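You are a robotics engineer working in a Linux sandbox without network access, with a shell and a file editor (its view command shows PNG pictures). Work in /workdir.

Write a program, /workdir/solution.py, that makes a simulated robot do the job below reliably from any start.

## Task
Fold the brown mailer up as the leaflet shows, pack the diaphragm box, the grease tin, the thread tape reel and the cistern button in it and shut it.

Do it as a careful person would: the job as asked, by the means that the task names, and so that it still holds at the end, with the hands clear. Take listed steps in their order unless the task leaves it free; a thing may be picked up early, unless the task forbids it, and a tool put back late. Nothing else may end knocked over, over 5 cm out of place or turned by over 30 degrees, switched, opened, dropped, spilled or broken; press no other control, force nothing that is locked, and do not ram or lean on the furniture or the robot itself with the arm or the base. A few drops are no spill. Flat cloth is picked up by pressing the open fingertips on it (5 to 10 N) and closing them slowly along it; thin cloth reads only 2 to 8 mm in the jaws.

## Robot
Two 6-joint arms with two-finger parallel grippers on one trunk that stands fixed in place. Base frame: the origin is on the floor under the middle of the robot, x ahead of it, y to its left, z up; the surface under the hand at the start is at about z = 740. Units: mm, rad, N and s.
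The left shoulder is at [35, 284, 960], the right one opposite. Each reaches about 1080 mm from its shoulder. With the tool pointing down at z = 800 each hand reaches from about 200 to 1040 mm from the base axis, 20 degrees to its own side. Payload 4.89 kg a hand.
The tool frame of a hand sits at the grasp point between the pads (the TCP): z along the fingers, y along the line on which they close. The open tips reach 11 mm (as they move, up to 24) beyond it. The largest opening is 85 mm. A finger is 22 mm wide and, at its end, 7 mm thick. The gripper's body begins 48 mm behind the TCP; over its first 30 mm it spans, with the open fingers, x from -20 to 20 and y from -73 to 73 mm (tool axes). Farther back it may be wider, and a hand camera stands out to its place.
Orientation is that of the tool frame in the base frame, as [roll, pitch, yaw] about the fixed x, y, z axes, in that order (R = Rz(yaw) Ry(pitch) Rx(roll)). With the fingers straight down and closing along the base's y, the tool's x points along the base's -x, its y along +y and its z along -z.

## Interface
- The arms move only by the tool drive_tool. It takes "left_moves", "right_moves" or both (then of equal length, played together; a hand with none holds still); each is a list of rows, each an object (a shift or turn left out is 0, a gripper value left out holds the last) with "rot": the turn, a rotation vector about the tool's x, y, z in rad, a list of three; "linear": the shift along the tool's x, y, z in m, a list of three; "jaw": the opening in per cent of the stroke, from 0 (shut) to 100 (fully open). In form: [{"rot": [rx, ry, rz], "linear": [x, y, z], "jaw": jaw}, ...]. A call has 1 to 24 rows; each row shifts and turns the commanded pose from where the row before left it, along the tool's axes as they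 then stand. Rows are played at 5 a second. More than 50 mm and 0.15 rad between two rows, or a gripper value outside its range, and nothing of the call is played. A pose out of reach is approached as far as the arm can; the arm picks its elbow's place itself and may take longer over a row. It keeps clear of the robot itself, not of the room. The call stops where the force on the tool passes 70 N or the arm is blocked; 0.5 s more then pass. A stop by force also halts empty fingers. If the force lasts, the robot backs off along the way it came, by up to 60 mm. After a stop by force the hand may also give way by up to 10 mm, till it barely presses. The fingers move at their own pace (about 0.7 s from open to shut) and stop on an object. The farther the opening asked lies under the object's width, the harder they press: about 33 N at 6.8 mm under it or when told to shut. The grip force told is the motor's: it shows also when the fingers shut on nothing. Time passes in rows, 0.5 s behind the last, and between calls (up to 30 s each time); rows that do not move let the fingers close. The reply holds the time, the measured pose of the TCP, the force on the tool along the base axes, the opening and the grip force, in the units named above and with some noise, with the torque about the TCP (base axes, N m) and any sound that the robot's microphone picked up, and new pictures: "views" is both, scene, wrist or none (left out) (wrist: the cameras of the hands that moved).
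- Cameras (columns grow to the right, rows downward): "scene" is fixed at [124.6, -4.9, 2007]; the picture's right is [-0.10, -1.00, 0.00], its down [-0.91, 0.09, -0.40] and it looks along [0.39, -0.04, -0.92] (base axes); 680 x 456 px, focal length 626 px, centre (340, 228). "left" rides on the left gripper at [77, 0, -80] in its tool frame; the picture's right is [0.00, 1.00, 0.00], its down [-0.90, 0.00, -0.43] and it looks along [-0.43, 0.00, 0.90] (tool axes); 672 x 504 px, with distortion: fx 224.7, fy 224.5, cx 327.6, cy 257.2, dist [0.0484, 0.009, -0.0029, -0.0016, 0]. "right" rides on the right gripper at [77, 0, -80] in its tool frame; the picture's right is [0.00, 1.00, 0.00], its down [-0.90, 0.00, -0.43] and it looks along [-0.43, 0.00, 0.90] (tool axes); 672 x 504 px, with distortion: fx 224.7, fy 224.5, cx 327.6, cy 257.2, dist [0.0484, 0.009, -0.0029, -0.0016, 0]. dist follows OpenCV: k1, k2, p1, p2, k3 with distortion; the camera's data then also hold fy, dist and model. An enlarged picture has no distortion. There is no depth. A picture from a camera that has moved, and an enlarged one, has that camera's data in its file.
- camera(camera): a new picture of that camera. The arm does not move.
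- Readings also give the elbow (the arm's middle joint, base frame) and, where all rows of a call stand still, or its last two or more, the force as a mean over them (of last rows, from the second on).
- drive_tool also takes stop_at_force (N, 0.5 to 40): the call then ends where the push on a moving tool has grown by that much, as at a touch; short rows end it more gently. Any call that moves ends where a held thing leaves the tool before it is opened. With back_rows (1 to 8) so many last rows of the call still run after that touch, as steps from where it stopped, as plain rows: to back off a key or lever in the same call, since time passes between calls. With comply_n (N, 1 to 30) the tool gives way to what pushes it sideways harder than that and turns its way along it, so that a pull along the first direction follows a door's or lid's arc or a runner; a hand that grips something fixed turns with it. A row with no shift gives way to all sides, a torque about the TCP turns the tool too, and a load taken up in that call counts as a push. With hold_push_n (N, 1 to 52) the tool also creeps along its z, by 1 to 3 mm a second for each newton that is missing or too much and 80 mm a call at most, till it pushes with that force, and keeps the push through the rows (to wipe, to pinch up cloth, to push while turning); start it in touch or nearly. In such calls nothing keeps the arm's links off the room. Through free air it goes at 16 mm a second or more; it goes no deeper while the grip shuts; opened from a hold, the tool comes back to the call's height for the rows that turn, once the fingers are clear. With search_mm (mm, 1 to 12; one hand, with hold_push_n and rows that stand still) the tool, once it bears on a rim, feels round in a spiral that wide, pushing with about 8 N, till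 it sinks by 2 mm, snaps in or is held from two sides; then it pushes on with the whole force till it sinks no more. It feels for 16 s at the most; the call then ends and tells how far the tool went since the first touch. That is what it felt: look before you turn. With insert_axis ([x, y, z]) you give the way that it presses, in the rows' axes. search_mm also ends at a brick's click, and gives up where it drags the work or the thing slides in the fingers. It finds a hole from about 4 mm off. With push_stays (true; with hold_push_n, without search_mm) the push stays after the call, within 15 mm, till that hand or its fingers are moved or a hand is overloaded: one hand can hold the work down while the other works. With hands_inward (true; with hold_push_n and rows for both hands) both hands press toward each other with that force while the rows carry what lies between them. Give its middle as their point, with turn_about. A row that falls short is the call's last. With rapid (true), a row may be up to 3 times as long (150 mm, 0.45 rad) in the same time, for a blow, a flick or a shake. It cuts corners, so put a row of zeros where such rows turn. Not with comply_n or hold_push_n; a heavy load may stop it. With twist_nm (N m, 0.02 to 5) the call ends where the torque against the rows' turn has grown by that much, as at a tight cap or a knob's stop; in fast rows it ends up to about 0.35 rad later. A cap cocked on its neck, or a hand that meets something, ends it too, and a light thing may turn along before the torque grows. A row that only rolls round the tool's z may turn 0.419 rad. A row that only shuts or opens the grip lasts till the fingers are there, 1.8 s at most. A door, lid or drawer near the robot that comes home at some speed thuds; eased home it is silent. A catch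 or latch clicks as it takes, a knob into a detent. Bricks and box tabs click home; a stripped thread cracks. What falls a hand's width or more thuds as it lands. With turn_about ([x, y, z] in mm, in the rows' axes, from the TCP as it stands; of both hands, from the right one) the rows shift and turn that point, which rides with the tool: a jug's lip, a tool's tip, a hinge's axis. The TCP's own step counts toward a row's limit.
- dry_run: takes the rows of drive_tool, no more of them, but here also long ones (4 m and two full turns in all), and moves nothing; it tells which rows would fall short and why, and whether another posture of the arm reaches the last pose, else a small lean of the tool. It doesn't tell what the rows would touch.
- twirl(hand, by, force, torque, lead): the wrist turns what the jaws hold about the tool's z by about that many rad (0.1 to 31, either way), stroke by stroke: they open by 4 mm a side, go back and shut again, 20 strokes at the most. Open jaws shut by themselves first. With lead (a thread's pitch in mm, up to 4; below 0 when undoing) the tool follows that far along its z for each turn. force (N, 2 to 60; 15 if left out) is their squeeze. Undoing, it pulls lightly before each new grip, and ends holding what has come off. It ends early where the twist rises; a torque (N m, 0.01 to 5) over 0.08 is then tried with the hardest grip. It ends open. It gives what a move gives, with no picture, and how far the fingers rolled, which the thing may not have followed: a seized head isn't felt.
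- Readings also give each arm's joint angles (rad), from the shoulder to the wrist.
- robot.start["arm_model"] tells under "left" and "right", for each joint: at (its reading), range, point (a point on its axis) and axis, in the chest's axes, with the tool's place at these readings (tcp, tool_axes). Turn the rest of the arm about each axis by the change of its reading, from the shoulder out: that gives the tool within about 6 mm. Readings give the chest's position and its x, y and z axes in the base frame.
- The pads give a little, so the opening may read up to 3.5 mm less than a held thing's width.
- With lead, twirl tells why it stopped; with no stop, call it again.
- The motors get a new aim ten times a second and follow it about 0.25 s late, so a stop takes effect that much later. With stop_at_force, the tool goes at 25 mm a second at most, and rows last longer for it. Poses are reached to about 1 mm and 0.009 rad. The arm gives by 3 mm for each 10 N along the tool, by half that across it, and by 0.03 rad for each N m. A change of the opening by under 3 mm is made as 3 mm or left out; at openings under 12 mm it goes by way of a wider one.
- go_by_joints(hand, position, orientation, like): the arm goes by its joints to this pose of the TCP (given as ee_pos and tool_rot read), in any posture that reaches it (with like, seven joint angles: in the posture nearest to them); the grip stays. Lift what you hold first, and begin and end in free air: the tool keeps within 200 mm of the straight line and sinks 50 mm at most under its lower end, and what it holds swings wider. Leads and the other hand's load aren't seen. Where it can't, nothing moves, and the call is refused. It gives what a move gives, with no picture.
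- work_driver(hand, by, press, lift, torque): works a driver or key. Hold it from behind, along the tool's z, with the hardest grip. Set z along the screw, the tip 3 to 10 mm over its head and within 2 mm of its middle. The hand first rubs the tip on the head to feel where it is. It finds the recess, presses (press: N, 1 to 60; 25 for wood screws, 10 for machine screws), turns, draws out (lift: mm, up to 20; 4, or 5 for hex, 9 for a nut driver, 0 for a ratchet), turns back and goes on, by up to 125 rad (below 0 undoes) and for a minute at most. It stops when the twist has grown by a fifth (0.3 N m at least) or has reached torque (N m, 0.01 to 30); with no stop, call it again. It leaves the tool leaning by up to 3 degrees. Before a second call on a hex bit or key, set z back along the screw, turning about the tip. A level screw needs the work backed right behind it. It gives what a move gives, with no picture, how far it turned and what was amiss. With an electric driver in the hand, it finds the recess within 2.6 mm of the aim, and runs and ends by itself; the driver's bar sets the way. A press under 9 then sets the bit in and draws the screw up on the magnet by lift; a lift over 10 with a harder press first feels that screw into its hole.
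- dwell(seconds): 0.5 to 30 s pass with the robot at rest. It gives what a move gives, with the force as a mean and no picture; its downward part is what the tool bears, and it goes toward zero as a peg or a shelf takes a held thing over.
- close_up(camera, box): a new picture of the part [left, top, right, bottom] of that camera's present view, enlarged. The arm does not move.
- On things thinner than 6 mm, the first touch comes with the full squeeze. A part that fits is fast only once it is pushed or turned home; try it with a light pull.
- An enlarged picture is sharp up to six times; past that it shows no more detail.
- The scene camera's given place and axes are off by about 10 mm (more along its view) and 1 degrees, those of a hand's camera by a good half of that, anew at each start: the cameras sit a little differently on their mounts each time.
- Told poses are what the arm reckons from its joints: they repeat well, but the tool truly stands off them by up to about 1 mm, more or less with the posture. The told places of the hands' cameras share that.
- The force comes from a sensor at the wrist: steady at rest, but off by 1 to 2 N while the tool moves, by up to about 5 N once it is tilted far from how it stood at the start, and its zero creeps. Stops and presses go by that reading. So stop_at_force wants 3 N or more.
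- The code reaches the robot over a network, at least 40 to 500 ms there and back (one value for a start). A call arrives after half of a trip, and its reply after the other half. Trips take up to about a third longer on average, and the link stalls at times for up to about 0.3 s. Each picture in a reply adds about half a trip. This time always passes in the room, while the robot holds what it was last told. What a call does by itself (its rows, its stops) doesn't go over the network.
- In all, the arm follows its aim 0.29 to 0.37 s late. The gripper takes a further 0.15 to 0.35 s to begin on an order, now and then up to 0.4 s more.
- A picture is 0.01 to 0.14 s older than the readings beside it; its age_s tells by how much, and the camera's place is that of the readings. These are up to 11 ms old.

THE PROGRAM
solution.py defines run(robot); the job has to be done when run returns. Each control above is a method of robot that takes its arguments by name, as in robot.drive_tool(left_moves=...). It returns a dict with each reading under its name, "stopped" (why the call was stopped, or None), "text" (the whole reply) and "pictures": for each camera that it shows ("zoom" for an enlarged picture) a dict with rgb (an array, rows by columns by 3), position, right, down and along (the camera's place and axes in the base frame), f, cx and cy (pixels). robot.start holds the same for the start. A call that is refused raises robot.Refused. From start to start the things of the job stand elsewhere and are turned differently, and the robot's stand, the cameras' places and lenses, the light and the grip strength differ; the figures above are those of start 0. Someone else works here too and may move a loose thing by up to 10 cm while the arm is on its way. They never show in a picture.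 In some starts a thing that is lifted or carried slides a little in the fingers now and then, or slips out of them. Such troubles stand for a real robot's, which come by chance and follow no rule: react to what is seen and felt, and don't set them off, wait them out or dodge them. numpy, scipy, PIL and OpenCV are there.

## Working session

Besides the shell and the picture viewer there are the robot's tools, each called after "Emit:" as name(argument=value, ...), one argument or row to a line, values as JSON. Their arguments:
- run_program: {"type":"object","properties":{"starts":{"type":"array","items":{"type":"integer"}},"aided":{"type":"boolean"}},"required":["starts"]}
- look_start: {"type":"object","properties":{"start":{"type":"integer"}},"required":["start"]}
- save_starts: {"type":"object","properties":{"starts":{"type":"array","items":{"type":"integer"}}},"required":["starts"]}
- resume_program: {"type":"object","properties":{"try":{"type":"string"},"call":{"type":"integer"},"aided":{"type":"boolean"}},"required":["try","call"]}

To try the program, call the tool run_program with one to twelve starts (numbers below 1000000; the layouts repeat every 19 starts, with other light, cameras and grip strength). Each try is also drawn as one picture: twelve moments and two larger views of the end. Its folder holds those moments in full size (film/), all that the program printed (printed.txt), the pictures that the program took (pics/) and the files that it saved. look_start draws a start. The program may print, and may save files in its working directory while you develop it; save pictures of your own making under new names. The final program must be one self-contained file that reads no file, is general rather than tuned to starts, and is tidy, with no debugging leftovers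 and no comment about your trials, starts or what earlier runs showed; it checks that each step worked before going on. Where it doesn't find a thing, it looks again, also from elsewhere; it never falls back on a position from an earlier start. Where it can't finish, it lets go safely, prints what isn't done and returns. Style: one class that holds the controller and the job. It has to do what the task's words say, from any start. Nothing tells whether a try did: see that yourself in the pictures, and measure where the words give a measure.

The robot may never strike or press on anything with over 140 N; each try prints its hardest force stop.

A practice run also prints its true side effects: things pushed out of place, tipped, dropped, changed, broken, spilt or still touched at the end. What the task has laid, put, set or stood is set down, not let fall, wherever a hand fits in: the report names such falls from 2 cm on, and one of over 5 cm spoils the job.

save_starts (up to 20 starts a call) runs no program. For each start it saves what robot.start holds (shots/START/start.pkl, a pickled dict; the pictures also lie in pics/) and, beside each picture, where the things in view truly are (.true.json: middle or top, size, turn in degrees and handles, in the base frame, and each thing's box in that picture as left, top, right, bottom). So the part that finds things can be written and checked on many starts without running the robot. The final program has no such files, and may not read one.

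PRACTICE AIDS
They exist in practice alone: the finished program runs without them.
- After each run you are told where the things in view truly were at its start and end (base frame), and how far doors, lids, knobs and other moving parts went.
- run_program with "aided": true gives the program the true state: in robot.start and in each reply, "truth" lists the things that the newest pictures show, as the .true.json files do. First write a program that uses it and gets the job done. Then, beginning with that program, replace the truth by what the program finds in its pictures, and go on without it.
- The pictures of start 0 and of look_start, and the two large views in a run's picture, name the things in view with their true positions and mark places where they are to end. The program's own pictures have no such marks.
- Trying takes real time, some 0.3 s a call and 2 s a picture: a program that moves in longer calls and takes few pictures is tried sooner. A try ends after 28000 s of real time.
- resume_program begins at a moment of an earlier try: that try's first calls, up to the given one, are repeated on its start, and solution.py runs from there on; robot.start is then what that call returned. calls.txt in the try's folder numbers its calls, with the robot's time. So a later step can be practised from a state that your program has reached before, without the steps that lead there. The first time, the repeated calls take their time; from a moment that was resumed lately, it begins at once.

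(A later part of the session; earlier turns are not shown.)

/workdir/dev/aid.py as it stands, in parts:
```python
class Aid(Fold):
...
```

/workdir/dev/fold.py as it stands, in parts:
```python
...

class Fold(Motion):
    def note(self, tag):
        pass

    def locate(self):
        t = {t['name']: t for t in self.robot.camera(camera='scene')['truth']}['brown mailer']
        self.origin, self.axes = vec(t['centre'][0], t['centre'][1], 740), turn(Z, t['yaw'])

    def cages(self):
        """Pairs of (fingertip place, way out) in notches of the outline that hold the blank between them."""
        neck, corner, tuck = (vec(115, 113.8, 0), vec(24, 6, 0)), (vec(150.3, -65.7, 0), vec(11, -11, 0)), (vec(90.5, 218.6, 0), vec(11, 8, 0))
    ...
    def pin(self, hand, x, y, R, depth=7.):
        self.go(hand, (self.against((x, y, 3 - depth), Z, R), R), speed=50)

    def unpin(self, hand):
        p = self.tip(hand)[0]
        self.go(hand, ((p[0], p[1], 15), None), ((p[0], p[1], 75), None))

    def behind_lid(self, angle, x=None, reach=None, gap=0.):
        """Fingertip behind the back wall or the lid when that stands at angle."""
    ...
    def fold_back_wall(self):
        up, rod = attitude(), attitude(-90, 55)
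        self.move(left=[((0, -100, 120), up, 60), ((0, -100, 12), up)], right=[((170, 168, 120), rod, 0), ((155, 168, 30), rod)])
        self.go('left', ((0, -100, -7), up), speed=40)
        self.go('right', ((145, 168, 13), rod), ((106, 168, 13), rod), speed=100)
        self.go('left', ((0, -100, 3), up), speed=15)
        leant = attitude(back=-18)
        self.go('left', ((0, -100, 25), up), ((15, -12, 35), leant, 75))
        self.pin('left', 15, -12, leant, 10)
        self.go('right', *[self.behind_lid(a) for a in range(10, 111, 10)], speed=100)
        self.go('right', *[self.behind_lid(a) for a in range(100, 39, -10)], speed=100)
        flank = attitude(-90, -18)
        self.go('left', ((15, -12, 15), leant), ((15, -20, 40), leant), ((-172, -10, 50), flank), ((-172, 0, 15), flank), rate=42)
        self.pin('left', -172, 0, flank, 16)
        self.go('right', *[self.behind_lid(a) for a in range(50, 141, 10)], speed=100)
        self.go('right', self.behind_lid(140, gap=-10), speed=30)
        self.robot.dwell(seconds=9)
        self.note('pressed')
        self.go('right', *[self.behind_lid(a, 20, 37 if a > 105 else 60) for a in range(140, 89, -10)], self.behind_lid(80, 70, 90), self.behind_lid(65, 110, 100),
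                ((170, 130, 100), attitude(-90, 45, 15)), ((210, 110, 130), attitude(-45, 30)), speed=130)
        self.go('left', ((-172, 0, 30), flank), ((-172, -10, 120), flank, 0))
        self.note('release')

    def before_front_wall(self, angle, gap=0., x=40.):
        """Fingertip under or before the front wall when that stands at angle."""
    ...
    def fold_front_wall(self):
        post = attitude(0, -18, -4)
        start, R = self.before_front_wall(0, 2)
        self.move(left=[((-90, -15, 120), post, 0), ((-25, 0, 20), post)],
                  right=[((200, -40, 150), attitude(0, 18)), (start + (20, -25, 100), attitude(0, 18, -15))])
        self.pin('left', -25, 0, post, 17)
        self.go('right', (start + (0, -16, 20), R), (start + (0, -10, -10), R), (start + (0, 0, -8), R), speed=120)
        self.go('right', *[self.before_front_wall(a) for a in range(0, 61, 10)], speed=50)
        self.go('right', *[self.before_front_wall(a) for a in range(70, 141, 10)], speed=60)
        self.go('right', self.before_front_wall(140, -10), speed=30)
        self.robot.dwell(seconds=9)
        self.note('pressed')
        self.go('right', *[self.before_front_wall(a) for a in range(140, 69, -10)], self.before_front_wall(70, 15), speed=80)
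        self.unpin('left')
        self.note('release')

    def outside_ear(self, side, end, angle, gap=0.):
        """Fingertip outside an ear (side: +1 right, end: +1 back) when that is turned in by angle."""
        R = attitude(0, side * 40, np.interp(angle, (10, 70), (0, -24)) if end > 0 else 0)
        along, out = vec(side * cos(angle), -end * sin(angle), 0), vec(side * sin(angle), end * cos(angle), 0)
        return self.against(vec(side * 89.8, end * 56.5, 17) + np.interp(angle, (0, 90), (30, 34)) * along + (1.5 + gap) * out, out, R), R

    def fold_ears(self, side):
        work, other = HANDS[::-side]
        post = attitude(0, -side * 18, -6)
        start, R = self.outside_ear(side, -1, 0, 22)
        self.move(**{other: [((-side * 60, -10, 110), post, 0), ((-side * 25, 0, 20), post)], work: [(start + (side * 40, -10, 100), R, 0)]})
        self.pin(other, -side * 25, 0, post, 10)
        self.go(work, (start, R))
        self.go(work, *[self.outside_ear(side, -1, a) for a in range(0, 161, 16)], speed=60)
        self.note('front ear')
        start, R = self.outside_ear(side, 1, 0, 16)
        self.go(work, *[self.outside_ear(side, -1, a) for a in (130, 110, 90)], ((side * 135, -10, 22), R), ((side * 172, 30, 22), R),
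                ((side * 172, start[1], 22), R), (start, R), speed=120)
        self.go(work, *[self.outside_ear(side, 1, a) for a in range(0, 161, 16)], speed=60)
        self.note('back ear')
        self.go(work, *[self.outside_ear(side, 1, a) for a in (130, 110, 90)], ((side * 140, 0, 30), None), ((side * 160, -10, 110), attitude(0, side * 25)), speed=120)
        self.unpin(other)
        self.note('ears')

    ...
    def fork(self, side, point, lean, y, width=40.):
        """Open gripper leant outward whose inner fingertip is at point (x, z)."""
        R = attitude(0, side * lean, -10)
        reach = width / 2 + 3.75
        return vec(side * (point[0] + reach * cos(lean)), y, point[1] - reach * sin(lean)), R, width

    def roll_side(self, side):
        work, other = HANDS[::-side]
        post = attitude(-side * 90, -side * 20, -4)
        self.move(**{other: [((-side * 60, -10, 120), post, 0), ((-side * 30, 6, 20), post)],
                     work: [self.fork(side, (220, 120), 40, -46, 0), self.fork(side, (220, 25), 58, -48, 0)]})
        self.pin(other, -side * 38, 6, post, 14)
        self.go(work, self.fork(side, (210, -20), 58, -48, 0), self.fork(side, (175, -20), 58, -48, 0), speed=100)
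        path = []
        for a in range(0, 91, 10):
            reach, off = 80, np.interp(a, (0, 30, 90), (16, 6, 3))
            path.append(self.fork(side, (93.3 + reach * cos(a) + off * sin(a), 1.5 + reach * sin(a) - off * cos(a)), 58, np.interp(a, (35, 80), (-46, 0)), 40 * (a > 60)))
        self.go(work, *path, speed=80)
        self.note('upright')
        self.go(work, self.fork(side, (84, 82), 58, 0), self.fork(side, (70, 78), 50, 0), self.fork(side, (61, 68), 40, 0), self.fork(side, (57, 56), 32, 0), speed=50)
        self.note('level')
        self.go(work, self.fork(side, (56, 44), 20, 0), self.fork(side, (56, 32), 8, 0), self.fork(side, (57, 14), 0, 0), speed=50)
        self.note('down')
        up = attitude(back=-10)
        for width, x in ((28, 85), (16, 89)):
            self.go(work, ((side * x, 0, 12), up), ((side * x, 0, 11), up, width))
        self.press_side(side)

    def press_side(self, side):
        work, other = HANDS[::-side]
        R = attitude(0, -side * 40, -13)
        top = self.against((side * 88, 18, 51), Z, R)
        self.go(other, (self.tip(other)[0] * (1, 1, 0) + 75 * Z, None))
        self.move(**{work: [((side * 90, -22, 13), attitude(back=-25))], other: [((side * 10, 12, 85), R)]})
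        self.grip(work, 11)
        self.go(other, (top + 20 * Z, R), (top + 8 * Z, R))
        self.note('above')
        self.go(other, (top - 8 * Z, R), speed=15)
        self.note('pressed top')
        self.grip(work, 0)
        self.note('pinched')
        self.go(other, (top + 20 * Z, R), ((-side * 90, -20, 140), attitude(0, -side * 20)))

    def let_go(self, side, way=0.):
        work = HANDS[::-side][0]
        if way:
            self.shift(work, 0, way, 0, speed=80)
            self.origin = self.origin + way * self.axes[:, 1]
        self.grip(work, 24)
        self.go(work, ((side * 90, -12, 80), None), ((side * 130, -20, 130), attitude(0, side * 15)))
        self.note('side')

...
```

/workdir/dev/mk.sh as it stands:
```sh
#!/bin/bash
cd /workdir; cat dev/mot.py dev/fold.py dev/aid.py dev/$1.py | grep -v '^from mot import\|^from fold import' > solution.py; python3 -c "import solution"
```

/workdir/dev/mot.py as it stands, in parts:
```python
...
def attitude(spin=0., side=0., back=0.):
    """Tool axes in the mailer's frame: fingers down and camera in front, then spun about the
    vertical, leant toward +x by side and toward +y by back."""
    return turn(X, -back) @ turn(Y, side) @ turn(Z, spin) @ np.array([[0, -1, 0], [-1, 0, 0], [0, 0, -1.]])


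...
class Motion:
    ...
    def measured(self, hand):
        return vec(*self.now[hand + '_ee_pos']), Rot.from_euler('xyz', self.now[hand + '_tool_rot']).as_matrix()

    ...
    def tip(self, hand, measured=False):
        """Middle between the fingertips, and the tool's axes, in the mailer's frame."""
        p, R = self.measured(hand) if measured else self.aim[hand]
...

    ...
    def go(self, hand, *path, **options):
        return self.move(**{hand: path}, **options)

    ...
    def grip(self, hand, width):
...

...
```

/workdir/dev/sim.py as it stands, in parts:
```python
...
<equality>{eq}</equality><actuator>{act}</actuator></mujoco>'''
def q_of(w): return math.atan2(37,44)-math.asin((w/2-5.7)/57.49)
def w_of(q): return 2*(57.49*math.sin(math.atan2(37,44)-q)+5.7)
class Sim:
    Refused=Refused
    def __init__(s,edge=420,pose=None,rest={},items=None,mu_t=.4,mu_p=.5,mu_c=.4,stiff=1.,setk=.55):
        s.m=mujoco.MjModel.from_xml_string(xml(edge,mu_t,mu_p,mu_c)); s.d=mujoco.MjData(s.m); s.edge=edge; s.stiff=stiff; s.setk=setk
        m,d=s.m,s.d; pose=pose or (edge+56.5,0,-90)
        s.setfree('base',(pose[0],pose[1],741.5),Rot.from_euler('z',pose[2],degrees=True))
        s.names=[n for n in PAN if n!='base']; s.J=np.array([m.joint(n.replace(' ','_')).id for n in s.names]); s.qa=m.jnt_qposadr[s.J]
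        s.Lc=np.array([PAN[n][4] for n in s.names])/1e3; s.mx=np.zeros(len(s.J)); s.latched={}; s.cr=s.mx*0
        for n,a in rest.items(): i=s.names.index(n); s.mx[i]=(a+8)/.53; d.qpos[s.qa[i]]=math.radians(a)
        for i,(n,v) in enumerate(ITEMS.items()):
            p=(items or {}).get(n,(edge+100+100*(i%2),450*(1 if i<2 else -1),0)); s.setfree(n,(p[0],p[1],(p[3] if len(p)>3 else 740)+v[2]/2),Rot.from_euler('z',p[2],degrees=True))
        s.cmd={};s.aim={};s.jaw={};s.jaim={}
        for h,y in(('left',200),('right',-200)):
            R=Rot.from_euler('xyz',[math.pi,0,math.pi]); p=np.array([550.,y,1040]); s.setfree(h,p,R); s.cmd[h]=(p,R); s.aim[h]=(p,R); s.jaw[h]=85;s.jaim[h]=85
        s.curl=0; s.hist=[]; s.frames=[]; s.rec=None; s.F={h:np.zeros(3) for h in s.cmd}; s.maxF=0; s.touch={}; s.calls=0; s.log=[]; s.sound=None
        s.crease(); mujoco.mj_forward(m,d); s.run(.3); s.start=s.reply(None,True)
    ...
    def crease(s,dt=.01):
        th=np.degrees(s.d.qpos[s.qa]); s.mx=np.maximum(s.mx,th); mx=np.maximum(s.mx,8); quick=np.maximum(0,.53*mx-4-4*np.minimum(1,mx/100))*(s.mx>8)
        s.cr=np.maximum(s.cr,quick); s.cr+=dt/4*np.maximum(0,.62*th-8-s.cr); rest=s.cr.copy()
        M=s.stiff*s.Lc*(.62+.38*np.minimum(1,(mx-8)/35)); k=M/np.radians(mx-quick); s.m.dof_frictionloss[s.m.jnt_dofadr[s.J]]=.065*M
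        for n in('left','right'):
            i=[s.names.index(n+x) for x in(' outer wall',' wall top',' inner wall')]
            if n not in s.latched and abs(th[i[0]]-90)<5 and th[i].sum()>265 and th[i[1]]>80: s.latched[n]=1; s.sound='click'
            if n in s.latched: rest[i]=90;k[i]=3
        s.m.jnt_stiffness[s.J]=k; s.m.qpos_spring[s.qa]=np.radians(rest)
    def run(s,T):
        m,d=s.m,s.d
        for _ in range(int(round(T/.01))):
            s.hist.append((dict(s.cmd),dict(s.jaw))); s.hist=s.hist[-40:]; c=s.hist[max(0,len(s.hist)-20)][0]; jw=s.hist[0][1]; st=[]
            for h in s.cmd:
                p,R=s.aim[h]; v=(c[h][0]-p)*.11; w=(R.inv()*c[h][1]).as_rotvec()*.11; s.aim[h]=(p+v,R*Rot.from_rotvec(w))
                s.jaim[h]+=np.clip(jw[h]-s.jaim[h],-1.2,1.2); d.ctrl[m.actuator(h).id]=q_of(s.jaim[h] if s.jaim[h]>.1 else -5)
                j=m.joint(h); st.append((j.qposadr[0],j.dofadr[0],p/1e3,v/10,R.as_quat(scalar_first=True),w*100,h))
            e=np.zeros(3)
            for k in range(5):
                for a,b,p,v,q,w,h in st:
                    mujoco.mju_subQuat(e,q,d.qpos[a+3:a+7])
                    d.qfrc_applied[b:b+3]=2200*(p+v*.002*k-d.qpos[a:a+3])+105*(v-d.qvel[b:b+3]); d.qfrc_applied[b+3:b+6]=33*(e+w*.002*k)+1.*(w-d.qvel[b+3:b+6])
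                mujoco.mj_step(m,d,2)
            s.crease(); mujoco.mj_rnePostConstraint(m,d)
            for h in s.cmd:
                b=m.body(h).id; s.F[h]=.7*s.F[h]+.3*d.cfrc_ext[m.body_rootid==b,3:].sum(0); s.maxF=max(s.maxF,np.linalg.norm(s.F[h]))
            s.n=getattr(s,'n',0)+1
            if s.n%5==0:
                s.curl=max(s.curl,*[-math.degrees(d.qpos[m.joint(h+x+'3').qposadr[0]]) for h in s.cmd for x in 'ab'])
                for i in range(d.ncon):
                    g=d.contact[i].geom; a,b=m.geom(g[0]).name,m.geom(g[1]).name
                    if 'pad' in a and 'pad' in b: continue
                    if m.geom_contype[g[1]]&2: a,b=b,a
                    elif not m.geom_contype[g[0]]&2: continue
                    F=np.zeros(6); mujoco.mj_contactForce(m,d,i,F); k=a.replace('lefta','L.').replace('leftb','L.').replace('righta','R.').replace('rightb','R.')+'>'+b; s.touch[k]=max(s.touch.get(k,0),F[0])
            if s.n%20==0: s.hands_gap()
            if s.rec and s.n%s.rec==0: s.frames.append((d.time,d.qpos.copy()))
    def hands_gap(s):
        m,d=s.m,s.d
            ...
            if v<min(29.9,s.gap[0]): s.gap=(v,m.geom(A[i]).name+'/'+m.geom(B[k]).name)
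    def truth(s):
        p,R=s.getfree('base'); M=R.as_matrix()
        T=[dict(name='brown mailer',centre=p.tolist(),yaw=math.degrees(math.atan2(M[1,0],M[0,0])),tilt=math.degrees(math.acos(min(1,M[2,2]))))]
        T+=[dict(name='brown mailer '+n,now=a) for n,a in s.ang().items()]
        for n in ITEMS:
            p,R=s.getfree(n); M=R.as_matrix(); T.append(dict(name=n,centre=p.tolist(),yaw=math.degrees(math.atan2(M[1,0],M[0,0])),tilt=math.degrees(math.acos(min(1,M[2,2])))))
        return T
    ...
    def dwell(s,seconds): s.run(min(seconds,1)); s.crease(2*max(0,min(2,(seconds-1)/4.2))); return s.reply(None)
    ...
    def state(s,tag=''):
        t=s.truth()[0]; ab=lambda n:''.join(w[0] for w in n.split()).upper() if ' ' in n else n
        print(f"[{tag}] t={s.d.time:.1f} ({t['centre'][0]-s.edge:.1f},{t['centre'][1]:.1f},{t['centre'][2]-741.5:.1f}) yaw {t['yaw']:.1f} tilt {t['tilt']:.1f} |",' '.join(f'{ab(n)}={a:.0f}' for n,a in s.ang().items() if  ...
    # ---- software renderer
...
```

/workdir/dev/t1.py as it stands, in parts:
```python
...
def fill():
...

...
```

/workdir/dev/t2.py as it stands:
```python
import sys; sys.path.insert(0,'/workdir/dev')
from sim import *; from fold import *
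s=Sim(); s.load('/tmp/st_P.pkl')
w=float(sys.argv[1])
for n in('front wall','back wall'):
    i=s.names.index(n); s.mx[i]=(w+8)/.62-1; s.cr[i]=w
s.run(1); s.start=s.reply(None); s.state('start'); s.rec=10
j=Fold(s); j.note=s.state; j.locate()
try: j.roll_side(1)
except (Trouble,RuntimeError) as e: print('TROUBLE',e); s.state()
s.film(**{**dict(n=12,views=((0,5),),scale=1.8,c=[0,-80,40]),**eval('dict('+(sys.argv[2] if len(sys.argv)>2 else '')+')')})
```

View /tmp/f.png

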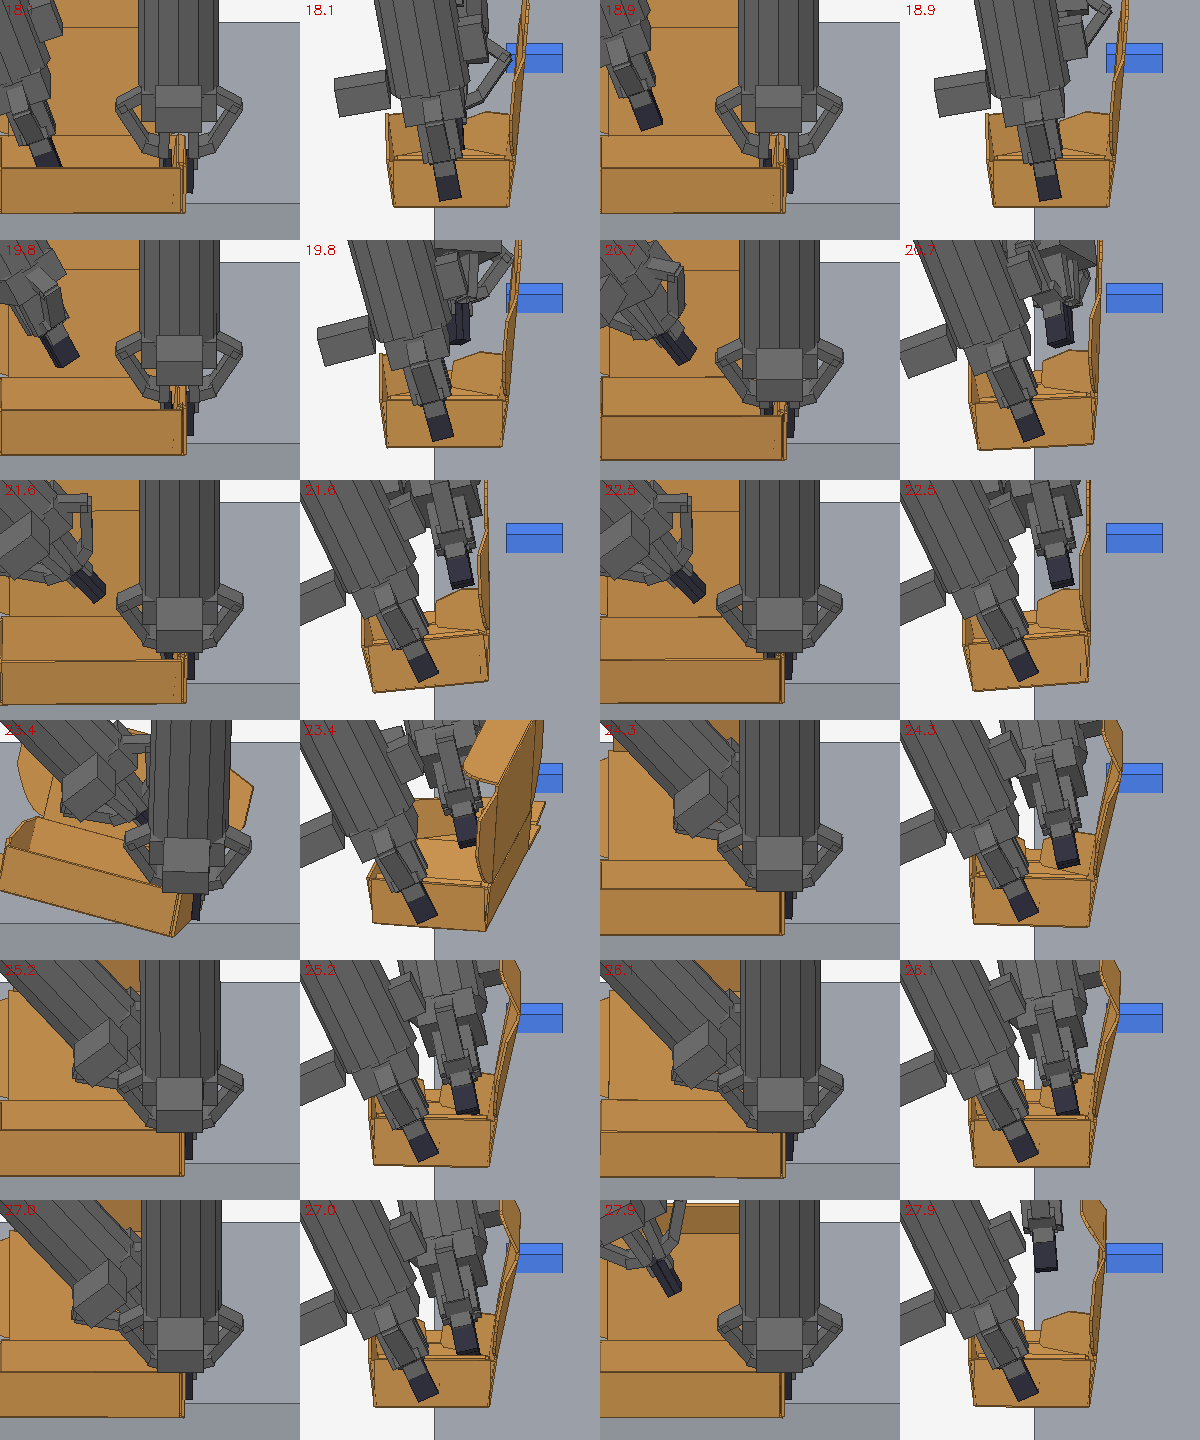

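```bash
cd /workdir; python3 - <<'E'
s=open('dev/sim.py').read()
s=s.replace("(.62+.38*np.minimum(1,(mx-8)/35))","(.7+.3*np.minimum(1,(mx-8)/12))")
open('dev/sim.py','w').write(s)
s=open('dev/fold.py').read()
a=s.index("        self.go(work, self.fork(side, (56, 44), 20, 0)"); b=s.index("    def press_side(")
s=s[:a]+'''        if self.root:
            self.go(work, self.fork(side, (68, 55), 42, 0), self.fork(side, (77, 54), 50, 0), self.fork(side, (79, self.root), 50, 0), speed=30)
            self.note('root')
            self.robot.dwell(seconds=5)
            self.go(work, self.fork(side, (79, 59), 50, 0), self.fork(side, (66, 60), 42, 0), self.fork(side, (60, 54), 32, 0), speed=30)
            self.note('level')
        self.go(work, self.fork(side, (58, 44), 20, 0), self.fork(side, (57, 32), 8, 0), self.fork(side, (57, 14), 0, 0), speed=50)
        self.note('down')
        up = attitude(back=-10)
        for width, x in ((28, 85), (16, 89)):
            self.go(work, ((side * x, 0, 12), up), ((side * x, 0, 11), up, width))
        self.go(work, ((side * 90, 0, 10), up))
        self.grip(work, 0)
        self.note('pinched')

'''+s[b:]
s=s.replace("class Fold(Motion):\n","class Fold(Motion):\n    root = 49\n")
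open('dev/fold.py','w').write(s)
s=open('dev/t2.py').read()
s=s.replace("j.locate()\n","j.locate(); j.root=float(sys.argv[2])\n").replace("sys.argv[2] if len(sys.argv)>2","sys.argv[3] if len(sys.argv)>3")
open('dev/t2.py','w').write(s)
E
(timeout 300 python3 dev/t2.py 80 0 | tail -3 > /tmp/o1 &  timeout 300 python3 dev/t2.py 80 49 "t=(13,28)"| tail -5; wait; echo; cat /tmp/o1) | cut -c1-250
```

```text
[level] t=13.7 (16.6,3.5,-0.2) yaw -89.9 tilt 0.1 | FW=81 BW=79 lid=3 RFE=96 RBE=100 RLW=12 ROW=91 RWT=70 RIW=16 LFE=79 LBE=78 | F [-0.1  0.5 29.2] [-0.3 -1.3  4.3] | L.pad>base:29 R.pad>right_inner_wall:5  
[root] t=15.3 (16.6,3.3,-0.3) yaw -89.9 tilt 0.2 | FW=84 BW=84 lid=3 RFE=86 RBE=86 RLW=12 ROW=72 RWT=89 RIW=21 LFE=79 LBE=78 | F [-0.4 -0.2 29.1] [ 0.2  2.  12.4] | L.pad>base:30 R.pad>right_inner_wall:13  
[level] t=18.1 (16.7,3.3,-0.2) yaw -89.9 tilt 0.1 | FW=85 BW=84 lid=2 RFE=89 RBE=89 RLW=12 ROW=90 RWT=80 RIW=13 LFE=79 LBE=78 | F [-0.2  0.1 29.2] [-0.2 -0.5  2.8] | L.pad>base:29 R.pad>right_inner_wall:12 L.coup>lid:1  
[down] t=19.9 (16.8,3.2,-0.2) yaw -89.9 tilt 0.1 | FW=86 BW=85 RFE=89 RBE=89 RLW=12 ROW=90 RWT=99 RIW=48 LFE=79 LBE=78 | F [-0.5 -0.2 29.2] [-0.   1.6  2.4] | L.pad>base:29 R.pad>right_inner_wall:5 L.coup>lid:1  
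[pinched] t=23.7 (16.9,2.8,-0.2) yaw -89.9 tilt 0.1 | FW=85 BW=84 lid=2 RFE=89 RBE=89 RLW=12 ROW=89 RWT=91 RIW=91 LFE=79 LBE=78 | F [-0.3 -0.2 29.2] [-0.1  2.4  0.3] | L.pad>base:29 L.coup>lid:1 R.pad>right_inner_wall:24 R.pad>right_outer_wall:16  

[level] t=13.7 (16.6,3.5,-0.2) yaw -89.9 tilt 0.1 | FW=81 BW=79 lid=3 RFE=96 RBE=100 RLW=12 ROW=91 RWT=70 RIW=16 LFE=79 LBE=78 | F [-0.1  0.5 29.2] [-0.3 -1.3  4.3] | L.pad>base:29 R.pad>right_inner_wall:5  
[down] t=15.5 (16.7,3.4,-0.2) yaw -89.9 tilt 0.1 | FW=83 BW=83 lid=3 RFE=89 RBE=89 RLW=12 ROW=88 RWT=88 RIW=61 LFE=79 LBE=78 | F [-0.3 -0.1 29.2] [-0.   1.6  2.3] | L.pad>base:29 R.pad>right_inner_wall:6  
[pinched] t=19.3 (16.7,2.8,-0.2) yaw -89.9 tilt 0.1 | FW=84 BW=84 lid=3 RFE=89 RBE=89 RLW=12 ROW=89 RWT=91 RIW=91 LFE=79 LBE=78 | F [ 0.   0.4 29.3] [-0.2 -2.5  0.1] | L.pad>base:29 R.pad>right_inner_wall:24 R.pad>right_outer_wall:17 L.coup>lid:0  
```

```bash
cd /workdir; cat > dev/e11.py <<'E'
def run(robot):
    j = Aid(robot)
    j.locate(); side=1; work='right'; j.jaw['right']=40.
    j.aim['right']=j.measured('right')
    def show(tag):
        j.note(str(tag)+'.', 'right'); print('    ', np.round(j.tip(work, True)[0], 1), j.now['right_grip_width'])
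    show('start')
    j.go(work, j.fork(side, (68, 55), 42, 0), j.fork(side, (77, 54), 50, 0), speed=30); show('slid')
    j.go(work, j.fork(side, (79, 49), 50, 0), speed=30); show('root')
    robot.dwell(seconds=5); show('held')
    j.go(work, j.fork(side, (79, 59), 50, 0), j.fork(side, (66, 60), 42, 0), j.fork(side, (60, 54), 32, 0), speed=30); show('level')
    j.go(work, j.fork(side, (58, 44), 20, 0), speed=50); show('44')
    j.go(work, j.fork(side, (57, 32), 8, 0), speed=50); show('32')
    j.go(work, j.fork(side, (57, 14), 0, 0), speed=50); show('down')
    up = attitude(back=-10)
    for width, x in ((28, 85), (16, 89)):
        j.go(work, ((side * x, 0, 12), up), ((side * x, 0, 11), up, width)); show(width)
    j.go(work, ((side * 90, 0, 10), up))
    j.grip(work, 0); print(j.now['text']); show('pinched')
E
dev/mk.sh e11
```

```text
(no output)
```

Emit:
resume_program(
  try="023_start18",
  call=68,
  aided=true,
)

```text
start 18: the program ran to its end; ended at 172 s after 23 calls; force stops 0; side effects: kit box is still touched; kit box right side is still touched; kit box right inner is still touched; picture: runs/025_start18/film.png
truly, at the start (base frame, mm): brown mailer middle [656.0, 37.0, 741.0], turned -76.0 degrees; diaphragm box middle [865.0, 408.0, 749.0], turned -35.0 degrees; brown mailer inside top [660.0, 38.0, 743.0], turned -76.0 degrees; grease tin middle [636.0, 511.0, 749.0], turned -24.0 degrees; thread tape reel middle [636.0, -249.0, 748.0], turned 114.0 degrees; cistern button middle [795.0, -183.0, 749.0], turned -34.0 degrees; brown mailer right inner wall middle [696.0, -130.0, 741.0], turned to 0.0 degrees (shut 90.0, open 0.0); brown mailer right wall top middle [690.0, -104.0, 741.0], turned to 0.0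 degrees (shut 90.0, open 0.0); brown mailer right outer wall middle [684.0, -77.0, 741.0], turned to -0.0 degrees (shut 90.0, open 0.0); brown mailer right front ear middle [606.0, -93.0, 741.0], turned to -0.0 degrees (shut 90.0, open 0.0); brown mailer right back ear middle [760.0, -56.0, 741.0], turned to 0.0 degrees (shut 90.0, open 0.0); brown mailer left inner wall middle [615.0, 204.0, 741.0], turned to 0.0 degrees (shut 90.0, open 0.0); brown mailer front wall middle [578.0, 18.0, 741.0], turned to 0.0 degrees (shut 90.0, open 0.0); brown mailer left wall top middle [621.0, 177.0, 741.0], turned to 0.0 degrees (shut 90.0, open 0.0); brown mailer right lid wing middle [836.0, -21.0, 741.0], turned to 0.0 degrees (shut 90.0, open 0.0); brown mailer back wall middle [734.0, 56.0, 741.0], turned to -0.0 degrees (shut 90.0, open 0.0)
truly, at the end (base frame, mm): brown mailer middle [536.0, 43.0, 741.0], turned -90.0 degrees; diaphragm box middle [865.0, 408.0, 749.0], turned -35.0 degrees; brown mailer inside top [540.0, 43.0, 743.0], turned -90.0 degrees; grease tin middle [636.0, 511.0, 749.0], turned -24.0 degrees; thread tape reel middle [636.0, -249.0, 748.0], turned 114.0 degrees; cistern button middle [795.0, -183.0, 749.0], turned -34.0 degrees; brown mailer right inner wall middle [536.0, -43.0, 768.0], turned to 111.0 degrees (shut 90.0, open 0.0); brown mailer right outer wall middle [536.0, -50.0, 766.0], turned to 90.0 degrees (shut 90.0, open 0.0); brown mailer right wall top middle [536.0, -46.0, 791.0], turned to 69.1 degrees (shut 90.0, open 0.0); brown mailer right front ear middle [501.0, -47.0, 767.0], turned to 89.5 degrees (shut 90.0, open 0.0); brown mailer right back ear middle [571.0, -46.0, 767.0], turned to 89.5 degrees (shut 90.0, open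 0.0); brown mailer left back ear middle [571.0, 139.0, 767.0], turned to 77.5 degrees (shut 90.0, open 0.0); brown mailer left front ear middle [500.0, 138.0, 767.0], turned to 78.2 degrees (shut 90.0, open 0.0); brown mailer back wall middle [595.0, 44.0, 765.0], turned to 82.6 degrees (shut 90.0, open 0.0); brown mailer front wall middle [476.0, 43.0, 765.0], turned to 82.5 degrees (shut 90.0, open 0.0); brown mailer left outer wall middle [535.0, 161.0, 742.0], turned to 0.1 degrees (shut 90.0, open 0.0)
truly, parts that move: brown mailer right inner wall turns from 90 (shut) to 0 (open) degrees: 0 at the start, 0 to 111 on the way, 111 at the end; brown mailer right wall top turns from 90 (shut) to 0 (open) degrees: 0 at the start, 0 to 74 on the way, 69.1 at the end; brown mailer right outer wall turns from 90 (shut) to 0 (open) degrees: -0 at the start, -0 to 93 on the way, 90 at the end; brown mailer right front ear turns from 90 (shut) to 0 (open) degrees: -0 at the start, -18.9 to 157 on the way, 89.5 at the end; brown mailer right back ear turns from 90 (shut) to 0 (open) degrees: 0 at the start, -19.4 to 149.7 on the way, 89.5 at the end; brown mailer left inner wall turns from 90 (shut) to 0 (open) degrees: 0 at the start, 0 to 0.5 on the way, 0.5 at the end; brown mailer front wall turns from 90 (shut) to 0 (open) degrees: 0 at the start, -2.9 to 142.8 on the way, 82.5 at the end; brown mailer left wall top turns from 90 (shut) to 0 (open) degrees: 0 at the start, -0.5 to 0 on the way, -0.5 at the end
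[start.] t=151 (15,43,741) -90 0 | BW=78 FW=81 LBE=78 LFE=78 RBE=104 RFE=110 RIW=14 ROW=93 RWT=66 | 6,-4,30 3,-2,4
     [79.  -3.1 46.5] 40.0
[slid.] t=153 (15,43,741) -90 0 | BW=78 FW=81 LBE=78 LFE=78 RBE=87 RFE=88 RIW=27 ROW=82 RWT=74 | 7,-4,29 -7,-1,11
     [89.2  0.  36.8] 41.6
[root.] t=154 (15,43,741) -90 0 | BW=79 FW=81 LBE=78 LFE=78 RBE=87 RFE=88 RIW=50 ROW=83 RWT=65 | 7,-4,29 -13,-1,13
     [89.6 -0.1 33.5] 42.0
[held.] t=154 (15,43,741) -90 0 | BW=80 FW=81 LBE=78 LFE=78 RBE=88 RFE=88 RIW=62 ROW=83 RWT=61 | 7,-4,29 -13,-1,13
     [89.6 -0.1 33.5] 42.0
[level.] t=162 (15,43,741) -90 0 | BW=81 FW=81 LBE=78 LFE=78 RBE=89 RFE=89 RIW=45 ROW=88 RWT=59 | 6,-4,30 1,-1,2
     [80.8 -0.3 39.6] 40.0
[44.] t=163 (15,43,741) -90 0 | BW=81 FW=81 LBE=78 LFE=78 RBE=89 RFE=89 RIW=52 ROW=88 RWT=67 | 6,-4,30 1,-1,2
     [80.  -0.2 34.6] 40.0
[32.] t=165 (15,43,741) -90 0 | BW=81 FW=81 LBE=78 LFE=78 RBE=89 RFE=89 RIW=61 ROW=87 RWT=73 | 6,-3,29 0,0,3
     [80.7  0.  27.7] 40.0
[down.] t=166 (15,43,741) -90 0 | BW=81 FW=81 LBE=78 LFE=78 RBE=89 RFE=89 RIW=76 ROW=88 RWT=70 | 6,-3,29 -1,-0,0
     [80.3  0.2 11.8] 40.0
[28.] t=168 (15,43,741) -90 0 | BW=81 FW=81 LBE=78 LFE=78 RBE=89 RFE=89 RIW=92 ROW=88 RWT=69 | 6,-4,29 -3,0,-0
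     [84.6 -0.2  8.8] 28.8
[16.] t=169 (15,43,741) -90 0 | BW=82 FW=82 LBE=78 LFE=78 RBE=90 RFE=90 RIW=105 ROW=89 RWT=68 | 6,-3,29 -3,0,-0
     [88.1 -0.1  8.6] 16.1
clock: 171.7
left_ee_pos: [539.8, 86.2, 768.4]
left_tool_rot: [3.058, 0.36, 1.538]
left_force: [-3.2, -5.7, 29.2]
left_mean force: [-3.23, -5.77, 29.2]
left_torque: [0.01, 0.02, 0.03]
left_grip_width: 0.0
left_grasp_force: 27.6
left_joint angles: [0.236, 0.55, 0.0, 2.094, 2.805, 1.237, -1.326]
left_elbow: [273.9, 361.9, 1322.1]
right_ee_pos: [531.0, -46.2, 772.0]
right_tool_rot: [3.141, 0.169, 3.141]
right_force: [1.4, 3.6, 0.3]
right_mean force: [-0.09, 3.48, 0.64]
right_torque: [0.13, 0.11, 0.09]
right_grip_width: 9.2
right_grasp_force: 36.9
right_joint angles: [0.478, 0.574, 0.0, 1.957, 2.681, 1.649, 0.471]
right_elbow: [262.1, -308.0, 1317.0]
right joints allow a turn about the tool's z of: [2.443, -3.491]
chest position: [-0.4, -0.1, 960.2]
chest axes: [[1.0, 0.0, 0.0005], [0.0, 1.0, 0.0001], [-0.0005, -0.0001, 1.0]]
[pinched.] t=172 (16,43,741) -90 0 | BW=83 FW=82 LBE=78 LFE=78 RBE=90 RFE=90 RIW=111 ROW=90 RWT=69 | 6,-3,29 -4,1,0
     [89.2  0.1  8.1] 9.2
```

```bash
cd /workdir; cat runs/022_start18/printed.txt; tail -20 runs/022_start18/solution.py
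```

```text
[(140, 10)] t=85 (59,43,741) -88 0 | BW=70 FW=142 LFE=-17 RFE=-17 | -1,-4,32 2,-5,6
[release] t=88 (59,43,741) -88 0 | BW=70 FW=84 LFE=-6 RFE=-6 | -2,-4,33 0,-1,0
[(140, 25)] t=117 (60,43,741) -88 0 | BW=70 FW=142 LFE=-17 RFE=-17 | -1,-2,32 1,-4,5
[release] t=120 (60,43,741) -88 0 | BW=70 FW=85 LFE=-5 RFE=-5 | -1,-2,32 1,-1,0
[(156, 0)] t=124 (61,43,741) -88 0 | BW=69 FW=152 LFE=-47 RFE=-47 | -1,2,31 3,-14,13
[release] t=127 (61,43,741) -88 0 | BW=69 FW=88 LFE=-26 RFE=-26 | -0,1,31 0,-1,1
[(172, 0)] t=131 (62,43,741) -88 0 | BW=69 FW=162 LFE=-79 RFE=-79 | -1,4,29 5,-21,30
[release] t=134 (62,43,741) -87 0 | BW=69 FW=93 LFE=-40 RFE=-40 | -0,2,31 1,-1,1
    def note(self, tag, cam=None):
        self.truth(cam) if cam else self.zoom()
        m = self.T.get('brown mailer'); ab = lambda n: ''.join(w[0] for w in n.split()).upper() if ' ' in n else n
        print(f"[{tag}] t={self.now['clock']:.0f}", f"({m['centre'][0] - self.edge:.0f},{m['centre'][1]:.0f},{m['centre'][2]:.0f}) {m['yaw']:.0f} {m['tilt']}" if m else '', '|',
              ' '.join(f"{ab(n)}={t['now']:.0f}" for n, t in sorted(self.T.items()) if abs(t.get('now', 0)) > 1.5), '|',
              *[','.join(f'{v:.0f}' for v in self.force(h)) for h in HANDS])
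def run(robot):
    j = Aid(robot)
    j.locate()
    post = attitude(0, -18, -4)
    j.go('left', ((-25, 10, 20), post))
    j.pin('left', -25, 10, post, 17)
    for top, wait in ((140, 10), (140, 25), (156, 0), (172, 0)):
        j.go('right', *[j.before_front_wall(a) for a in list(range(70, top, 10)) + [top]], speed=70)
        j.go('right', j.before_front_wall(top, -8), speed=30)
        if wait: j.now = robot.dwell(seconds=wait)
        j.note((top, wait), 'right')
        j.go('right', *[j.before_front_wall(a) for a in range(top, 69, -10)], j.before_front_wall(70, 12), speed=100)
        j.note('release', 'right')
    j.unpin('left')
```

```bash
cd /workdir; python3 - <<'E'
s=open('dev/sim.py').read()
s=s.replace("mu_c=.4,stiff","mu_c=.7,stiff")
s=s.replace("np.maximum(0,.62*th-8-s.cr)","np.maximum(0,.59*th-2-s.cr)*(s.mx>10)")
s=s.replace("=.065*M","=.04*M")
s=s.replace("    def truth(s):",'''    def near(s):
        m,d=s.m,s.d
        if not hasattr(s,'ng'): s.ng=[g for h in s.hg for g in h if 'pad' not in m.geom(g).name and 'fol2' not in m.geom(g).name],[g for g in range(m.ngeom) if m.geom_contype[g]==1]; s.nr={}
        A,B=s.ng; D=np.linalg.norm(d.geom_xpos[A][:,None]-d.geom_xpos[B][None],axis=2)-m.geom_rbound[A][:,None]-m.geom_rbound[B][None]
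        for i,k in zip(*np.nonzero(D<.005)):
            v=mujoco.mj_geomDistance(m,d,A[i],B[k],.006,None)*1e3
            if v<5 and v!=0:
                key=short(m.geom(A[i]).name)+'~'+short(m.geom(B[k]).name); s.nr[key]=min(s.nr.get(key,9),v)
    def truth(s):''').replace("s.hands_gap()\n","s.hands_gap(); s.near()\n")
s=s.replace("def q_of(w)","""def short(n):
    import re
    if '_' in n: return ''.join(w[0] for w in n.split('_')).upper()
    return re.sub('^(l|r)(?:eft|ight)(?:[ab](?=pad|fol|link|coup|drv))?',lambda m:m.group(1).upper()+'.',n)
def q_of(w)""")
s=s.replace("k=a.replace('lefta','L.').replace('leftb','L.').replace('righta','R.').replace('rightb','R.')+'>'+b","k=short(a)+'>'+short(b)")
s=s.replace("s.gap=(99,''); s.curl=0;","s.nr and print('      near',*[f'{k}:{v:.0f}' for k,v in s.nr.items()]); s.nr={}; s.gap=(99,''); s.curl=0;")
s=s.replace("'| F',*[np.round(s.F[h],1) for h in s.cmd]","'| F',*[','.join(f'{v:.0f}' for v in s.F[h]) for h in s.cmd]")
open('dev/sim.py','w').write(s)

s=open('dev/fold.py').read()
s=s.replace("""for a in range(50, 141, 10)], speed=100)
        self.go('right', self.behind_lid(140, gap=-10), speed=30)""","""for a in range(50, 151, 10)], speed=100)
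        self.go('right', (self.behind_lid(157)[0] - 12 * Z, None), speed=30)""")
s=s.replace("for a in range(140, 89, -10)], self.behind_lid(80, 70, 90), self.behind_lid(65, 110, 100),","for a in range(150, 89, -10)], self.behind_lid(80, 70, 90), self.behind_lid(65, 110, 100),")
s=s.replace("post = attitude(0, -18, -4)","post = attitude(0, -16, -12)")
s=s.replace("((-90, -15, 120), post, 0), ((-25, 0, 20), post)]","((-90, -15, 120), post, 0), ((-25, -5, 70), post), ((-25, 10, 20), post)]").replace("self.pin('left', -25, 0, post, 17)","self.pin('left', -25, 10, post, 17)")
s=s.replace("""for a in range(70, 141, 10)], speed=60)
        self.go('right', self.before_front_wall(140, -10), speed=30)""","""for a in range(70, 151, 10)], speed=60)
        self.go('right', (self.before_front_wall(157)[0] - 12 * Z, None), speed=30)""")
s=s.replace("for a in range(140, 69, -10)], self.before_front_wall(70, 15)","for a in range(150, 69, -10)], self.before_front_wall(70, 15)")
s=s.replace("((p[0], p[1], 15), None), ((p[0], p[1], 75), None))","((p[0], p[1], 15), None), ((p[0], p[1] - 12, 75), None))")
s=s.replace("post = attitude(0, -side * 18, -6)","post = attitude(0, -side * 14, -11)")
s=s.replace("self.outside_ear(side, -1, 0, 22)","self.outside_ear(side, -1, 0, 46)").replace("self.outside_ear(side, 1, 0, 16)","self.outside_ear(side, 1, 0, 44)")
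s=s.replace("post = attitude(-side * 90, -side * 20, -4)","post = attitude(-side * 45, -side * 16, -9)").replace("((-side * 30, 6, 20), post)]","((-side * 32, 4, 20), post)]").replace("self.pin(other, -side * 38, 6, post, 14)","self.pin(other, -side * 38, 4, post, 14)")
s=s.replace("root = 49","root = 0")
s=s.replace("""        self.grip(work, 0)
        self.note('pinched')

    def press_side""","""        self.grip(work, 0)
        self.note('pinched')
        self.unpin(other)
        self.go(other, ((-side * 90, -20, 140), attitude(0, -side * 20)))

    def press_side""")
a=s.index("    def press_side("); b=s.index("    def let_go("); s=s[:a]+s[b:]
open('dev/fold.py','w').write(s)
E
timeout 550 python3 dev/t1.py BFEPRL | cut -c1-260
```

```text
== B
[pressed] t=29.9 (47.7,2.0,-0.1) yaw -91.7 tilt 0.0 | BW=149 RBE=-13 RLW=12 LBE=-13 | F -0,0,20 9,-0,22 | L.pad>FW:1 R.pad>RLW:4 L.pad>base:7 R.fol2>RLW:2 R.pad>lid:6 L.box>TF:1 L.box>lid:1 L.pad>LIW:16 R.coup>RLW:5 R.pad>BW:24 CURL 9 GAP 21 leftbox/rightbcoup
      near L.box~lid:-0 L.box~TF:-0 R.fol~RLW:0 R.link~RLW:5 R.coup~RLW:-0
[release] t=36.9 (42.3,2.4,-0.0) yaw -93.3 tilt 0.0 | BW=88 RLW=12 | F -0,0,-0 0,0,-0 | R.pad>BW:24 L.pad>LIW:11 R.coup>lid:0 CURL 9 
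      near R.coup~lid:-0 R.drv~lid:3 R.drv~TF:4 R.coup~TF:2
== F
[pressed] t=51.1 (44.7,2.2,-0.2) yaw -92.5 tilt 0.0 | FW=157 BW=87 RFE=-19 RLW=12 LFE=-19 | F 1,-0,36 -6,0,18 | L.pad>base:36 R.pad>FW:20  GAP 5 leftbcoup/rightacoup
[release] t=55.1 (45.2,2.2,-0.0) yaw -92.3 tilt 0.0 | FW=94 BW=87 RLW=12 | F -0,-0,0 0,-0,-0 | L.pad>base:36 R.pad>FW:19  GAP 5 leftbcoup/rightacoup
== E
[front ear] t=63.5 (62.4,12.7,-0.1) yaw -80.1 tilt 0.0 | FW=105 BW=87 RFE=6 RLW=12 | F 4,4,21 -3,-2,1 | L.pad>base:23 R.pad>RFE:8 R.pad>FW:11  
      near L.link~FW:0 L.fol~FW:4
[back ear] t=70.7 (61.2,15.6,-0.1) yaw -81.1 tilt 0.0 | FW=93 BW=88 RFE=57 RBE=7 RLW=12 | F -2,4,21 2,-11,9 | L.pad>base:21 R.pad>FW:7 L.link>FW:1 R.pad>RFE:2 R.pad>RBE:2 R.link>RFE:15 R.fol>RFE:9 R.fol2>RFE:1  
      near L.link~FW:-0 L.fol~FW:5 R.fol~RFE:-0 R.link~RFE:-1
[ears] t=74.5 (60.9,15.5,-0.0) yaw -81.4 tilt 0.0 | FW=87 BW=88 RFE=26 RBE=7 RLW=12 | F -0,-0,0 -0,-0,-0 | L.pad>base:21 R.link>RFE:11 R.fol>RFE:13 R.fol2>RFE:7 R.pad>RFE:3  
      near R.link~RFE:-1 R.fol~RFE:-1
[front ear] t=83.1 (64.0,14.5,-0.1) yaw -83.4 tilt 0.0 | FW=84 BW=87 RFE=26 RBE=7 RLW=12 LFE=163 | F 1,1,0 1,-0,21 | R.pad>base:21 L.pad>LFE:6  
      near L.link~FW:4 L.link~LFE:4
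[back ear] t=90.3 (49.1,-23.1,-0.1) yaw -72.7 tilt 0.0 | FW=87 BW=93 lid=-2 RFE=26 RBE=7 RLW=12 LFE=83 LBE=25 LLW=-7 | F 0,17,-2 1,-10,21 | R.pad>base:22 L.pad>LFE:1 L.pad>LBE:18 R.box>lid:0 L.coup>LLW:5 L.fol>LLW:8  
      near L.link~FW:4 L.link~LFE:3 R.box~lid:-0 R.box~TF:0 L.coup~LLW:-0 L.fol~LLW:-0 L.link~LBE:3 L.fol~LBE:2
[ears] t=94.1 (47.6,-22.9,-0.0) yaw -71.7 tilt 0.0 | FW=88 BW=88 RFE=26 RBE=7 RLW=12 LFE=83 LBE=17 | F -0,0,0 -0,-0,0 | R.pad>base:21 R.box>lid:0 L.coup>LLW:5 L.fol>LLW:8 L.pad>LBE:7  
      near L.link~LBE:1 L.coup~LLW:-0 L.fol~LLW:-0 L.fol~LBE:1 R.box~lid:-0 R.box~TF:1
== P
[wall held] t=99.9 (47.6,-22.9,-0.0) yaw -71.7 tilt 0.0 | FW=90 BW=87 RFE=26 RBE=7 RLW=12 LFE=83 LBE=17 | F 0,0,0 0,0,0 | R.pad>FW:17  
== R
[upright] t=113.8 (16.2,-21.9,-0.1) yaw -90.0 tilt 0.1 | FW=87 BW=82 RFE=26 RBE=7 RLW=12 RWT=27 RIW=4 LFE=83 LBE=17 | F -0,0,29 -0,-0,0 | R.pad>FW:18 L.pad>base:29 R.fol2>RIW:2 R.pad>RIW:3  
      near R.palm~table:4
[level] t=115.8 (16.2,-22.0,-0.1) yaw -90.0 tilt 0.1 | FW=87 BW=82 RFE=26 RBE=7 RLW=12 RWT=27 RIW=4 LFE=83 LBE=17 | F -0,-0,29 -0,-0,0 | L.pad>base:29  
[down] t=117.6 (16.2,-22.0,-0.1) yaw -90.0 tilt 0.1 | FW=87 BW=82 RFE=26 RBE=7 RLW=12 RWT=27 RIW=4 LFE=83 LBE=17 | F -0,-0,29 -0,-0,0 | L.pad>base:29  
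[pinched] t=121.5 (16.2,-22.0,-0.1) yaw -90.0 tilt 0.1 | FW=87 BW=82 RFE=26 RBE=7 RLW=12 RWT=28 RIW=4 LFE=83 LBE=17 | F 0,0,29 0,-0,0 | L.pad>base:29  
[side] t=127.4 (16.2,-22.0,-0.0) yaw -90.0 tilt 0.0 | FW=88 BW=82 RFE=26 RBE=7 RLW=12 RWT=28 RIW=4 LFE=83 LBE=17 | F -0,-0,0 0,-0,0 | L.pad>base:29  
== L
[upright] t=136.6 (16.6,-23.2,-0.2) yaw -90.2 tilt 0.1 | FW=87 BW=61 RFE=26 RBE=7 RLW=12 RWT=28 RIW=4 LFE=88 LBE=84 LOW=80 LWT=14 LIW=8 | F -0,2,0 -0,-0,29 | R.pad>base:29 L.fol2>LIW:2 L.pad>LIW:3  
      near L.palm~table:4
[level] t=138.6 (16.7,-23.7,-0.2) yaw -90.2 tilt 0.1 | FW=88 BW=68 RFE=26 RBE=7 RLW=12 RWT=28 RIW=4 LFE=90 LBE=100 LOW=91 LWT=52 LIW=39 | F -0,2,5 0,-1,29 | R.pad>base:29 L.pad>LIW:5  
[down] t=140.4 (16.7,-23.5,-0.2) yaw -90.2 tilt 0.1 | FW=88 BW=72 RFE=26 RBE=7 RLW=12 RWT=28 RIW=4 LFE=89 LBE=88 LOW=88 LWT=41 LIW=102 | F -0,-4,1 0,0,29 | R.pad>base:29 L.pad>LIW:6  
[pinched] t=144.2 (16.7,-22.2,-0.2) yaw -90.3 tilt 0.1 | FW=88 BW=82 RFE=26 RBE=7 RLW=12 RWT=28 RIW=4 LFE=89 LBE=89 LOW=90 LWT=54 LIW=126 | F -0,1,0 0,0,29 | R.pad>base:29 L.pad>LIW:32 L.pad>LOW:23  GAP 29 leftbcoup/rightpalm
      near L.link~LOW:2 L.link~LWT:2 L.fol~LWT:5 L.fol~LIW:4 L.link~LIW:2
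[side] t=152.1 (73.6,24.4,111.8) yaw -99.2 tilt 41.8 | FW=88 BW=83 RFE=26 RBE=7 RLW=12 RWT=28 RIW=4 LFE=89 LBE=89 LOW=89 LWT=48 LIW=114 | F 0,0,-0 -0,0,0 | R.pad>base:29 L.pad>LOW:24 L.pad>LIW:37 L.link>FW:1  
      near L.link~LOW:2 L.link~LWT:1 L.link~LIW:0 L.fol~LWT:5 L.fol~LIW:3 L.link~FW:-0 L.link~LFE:3
```

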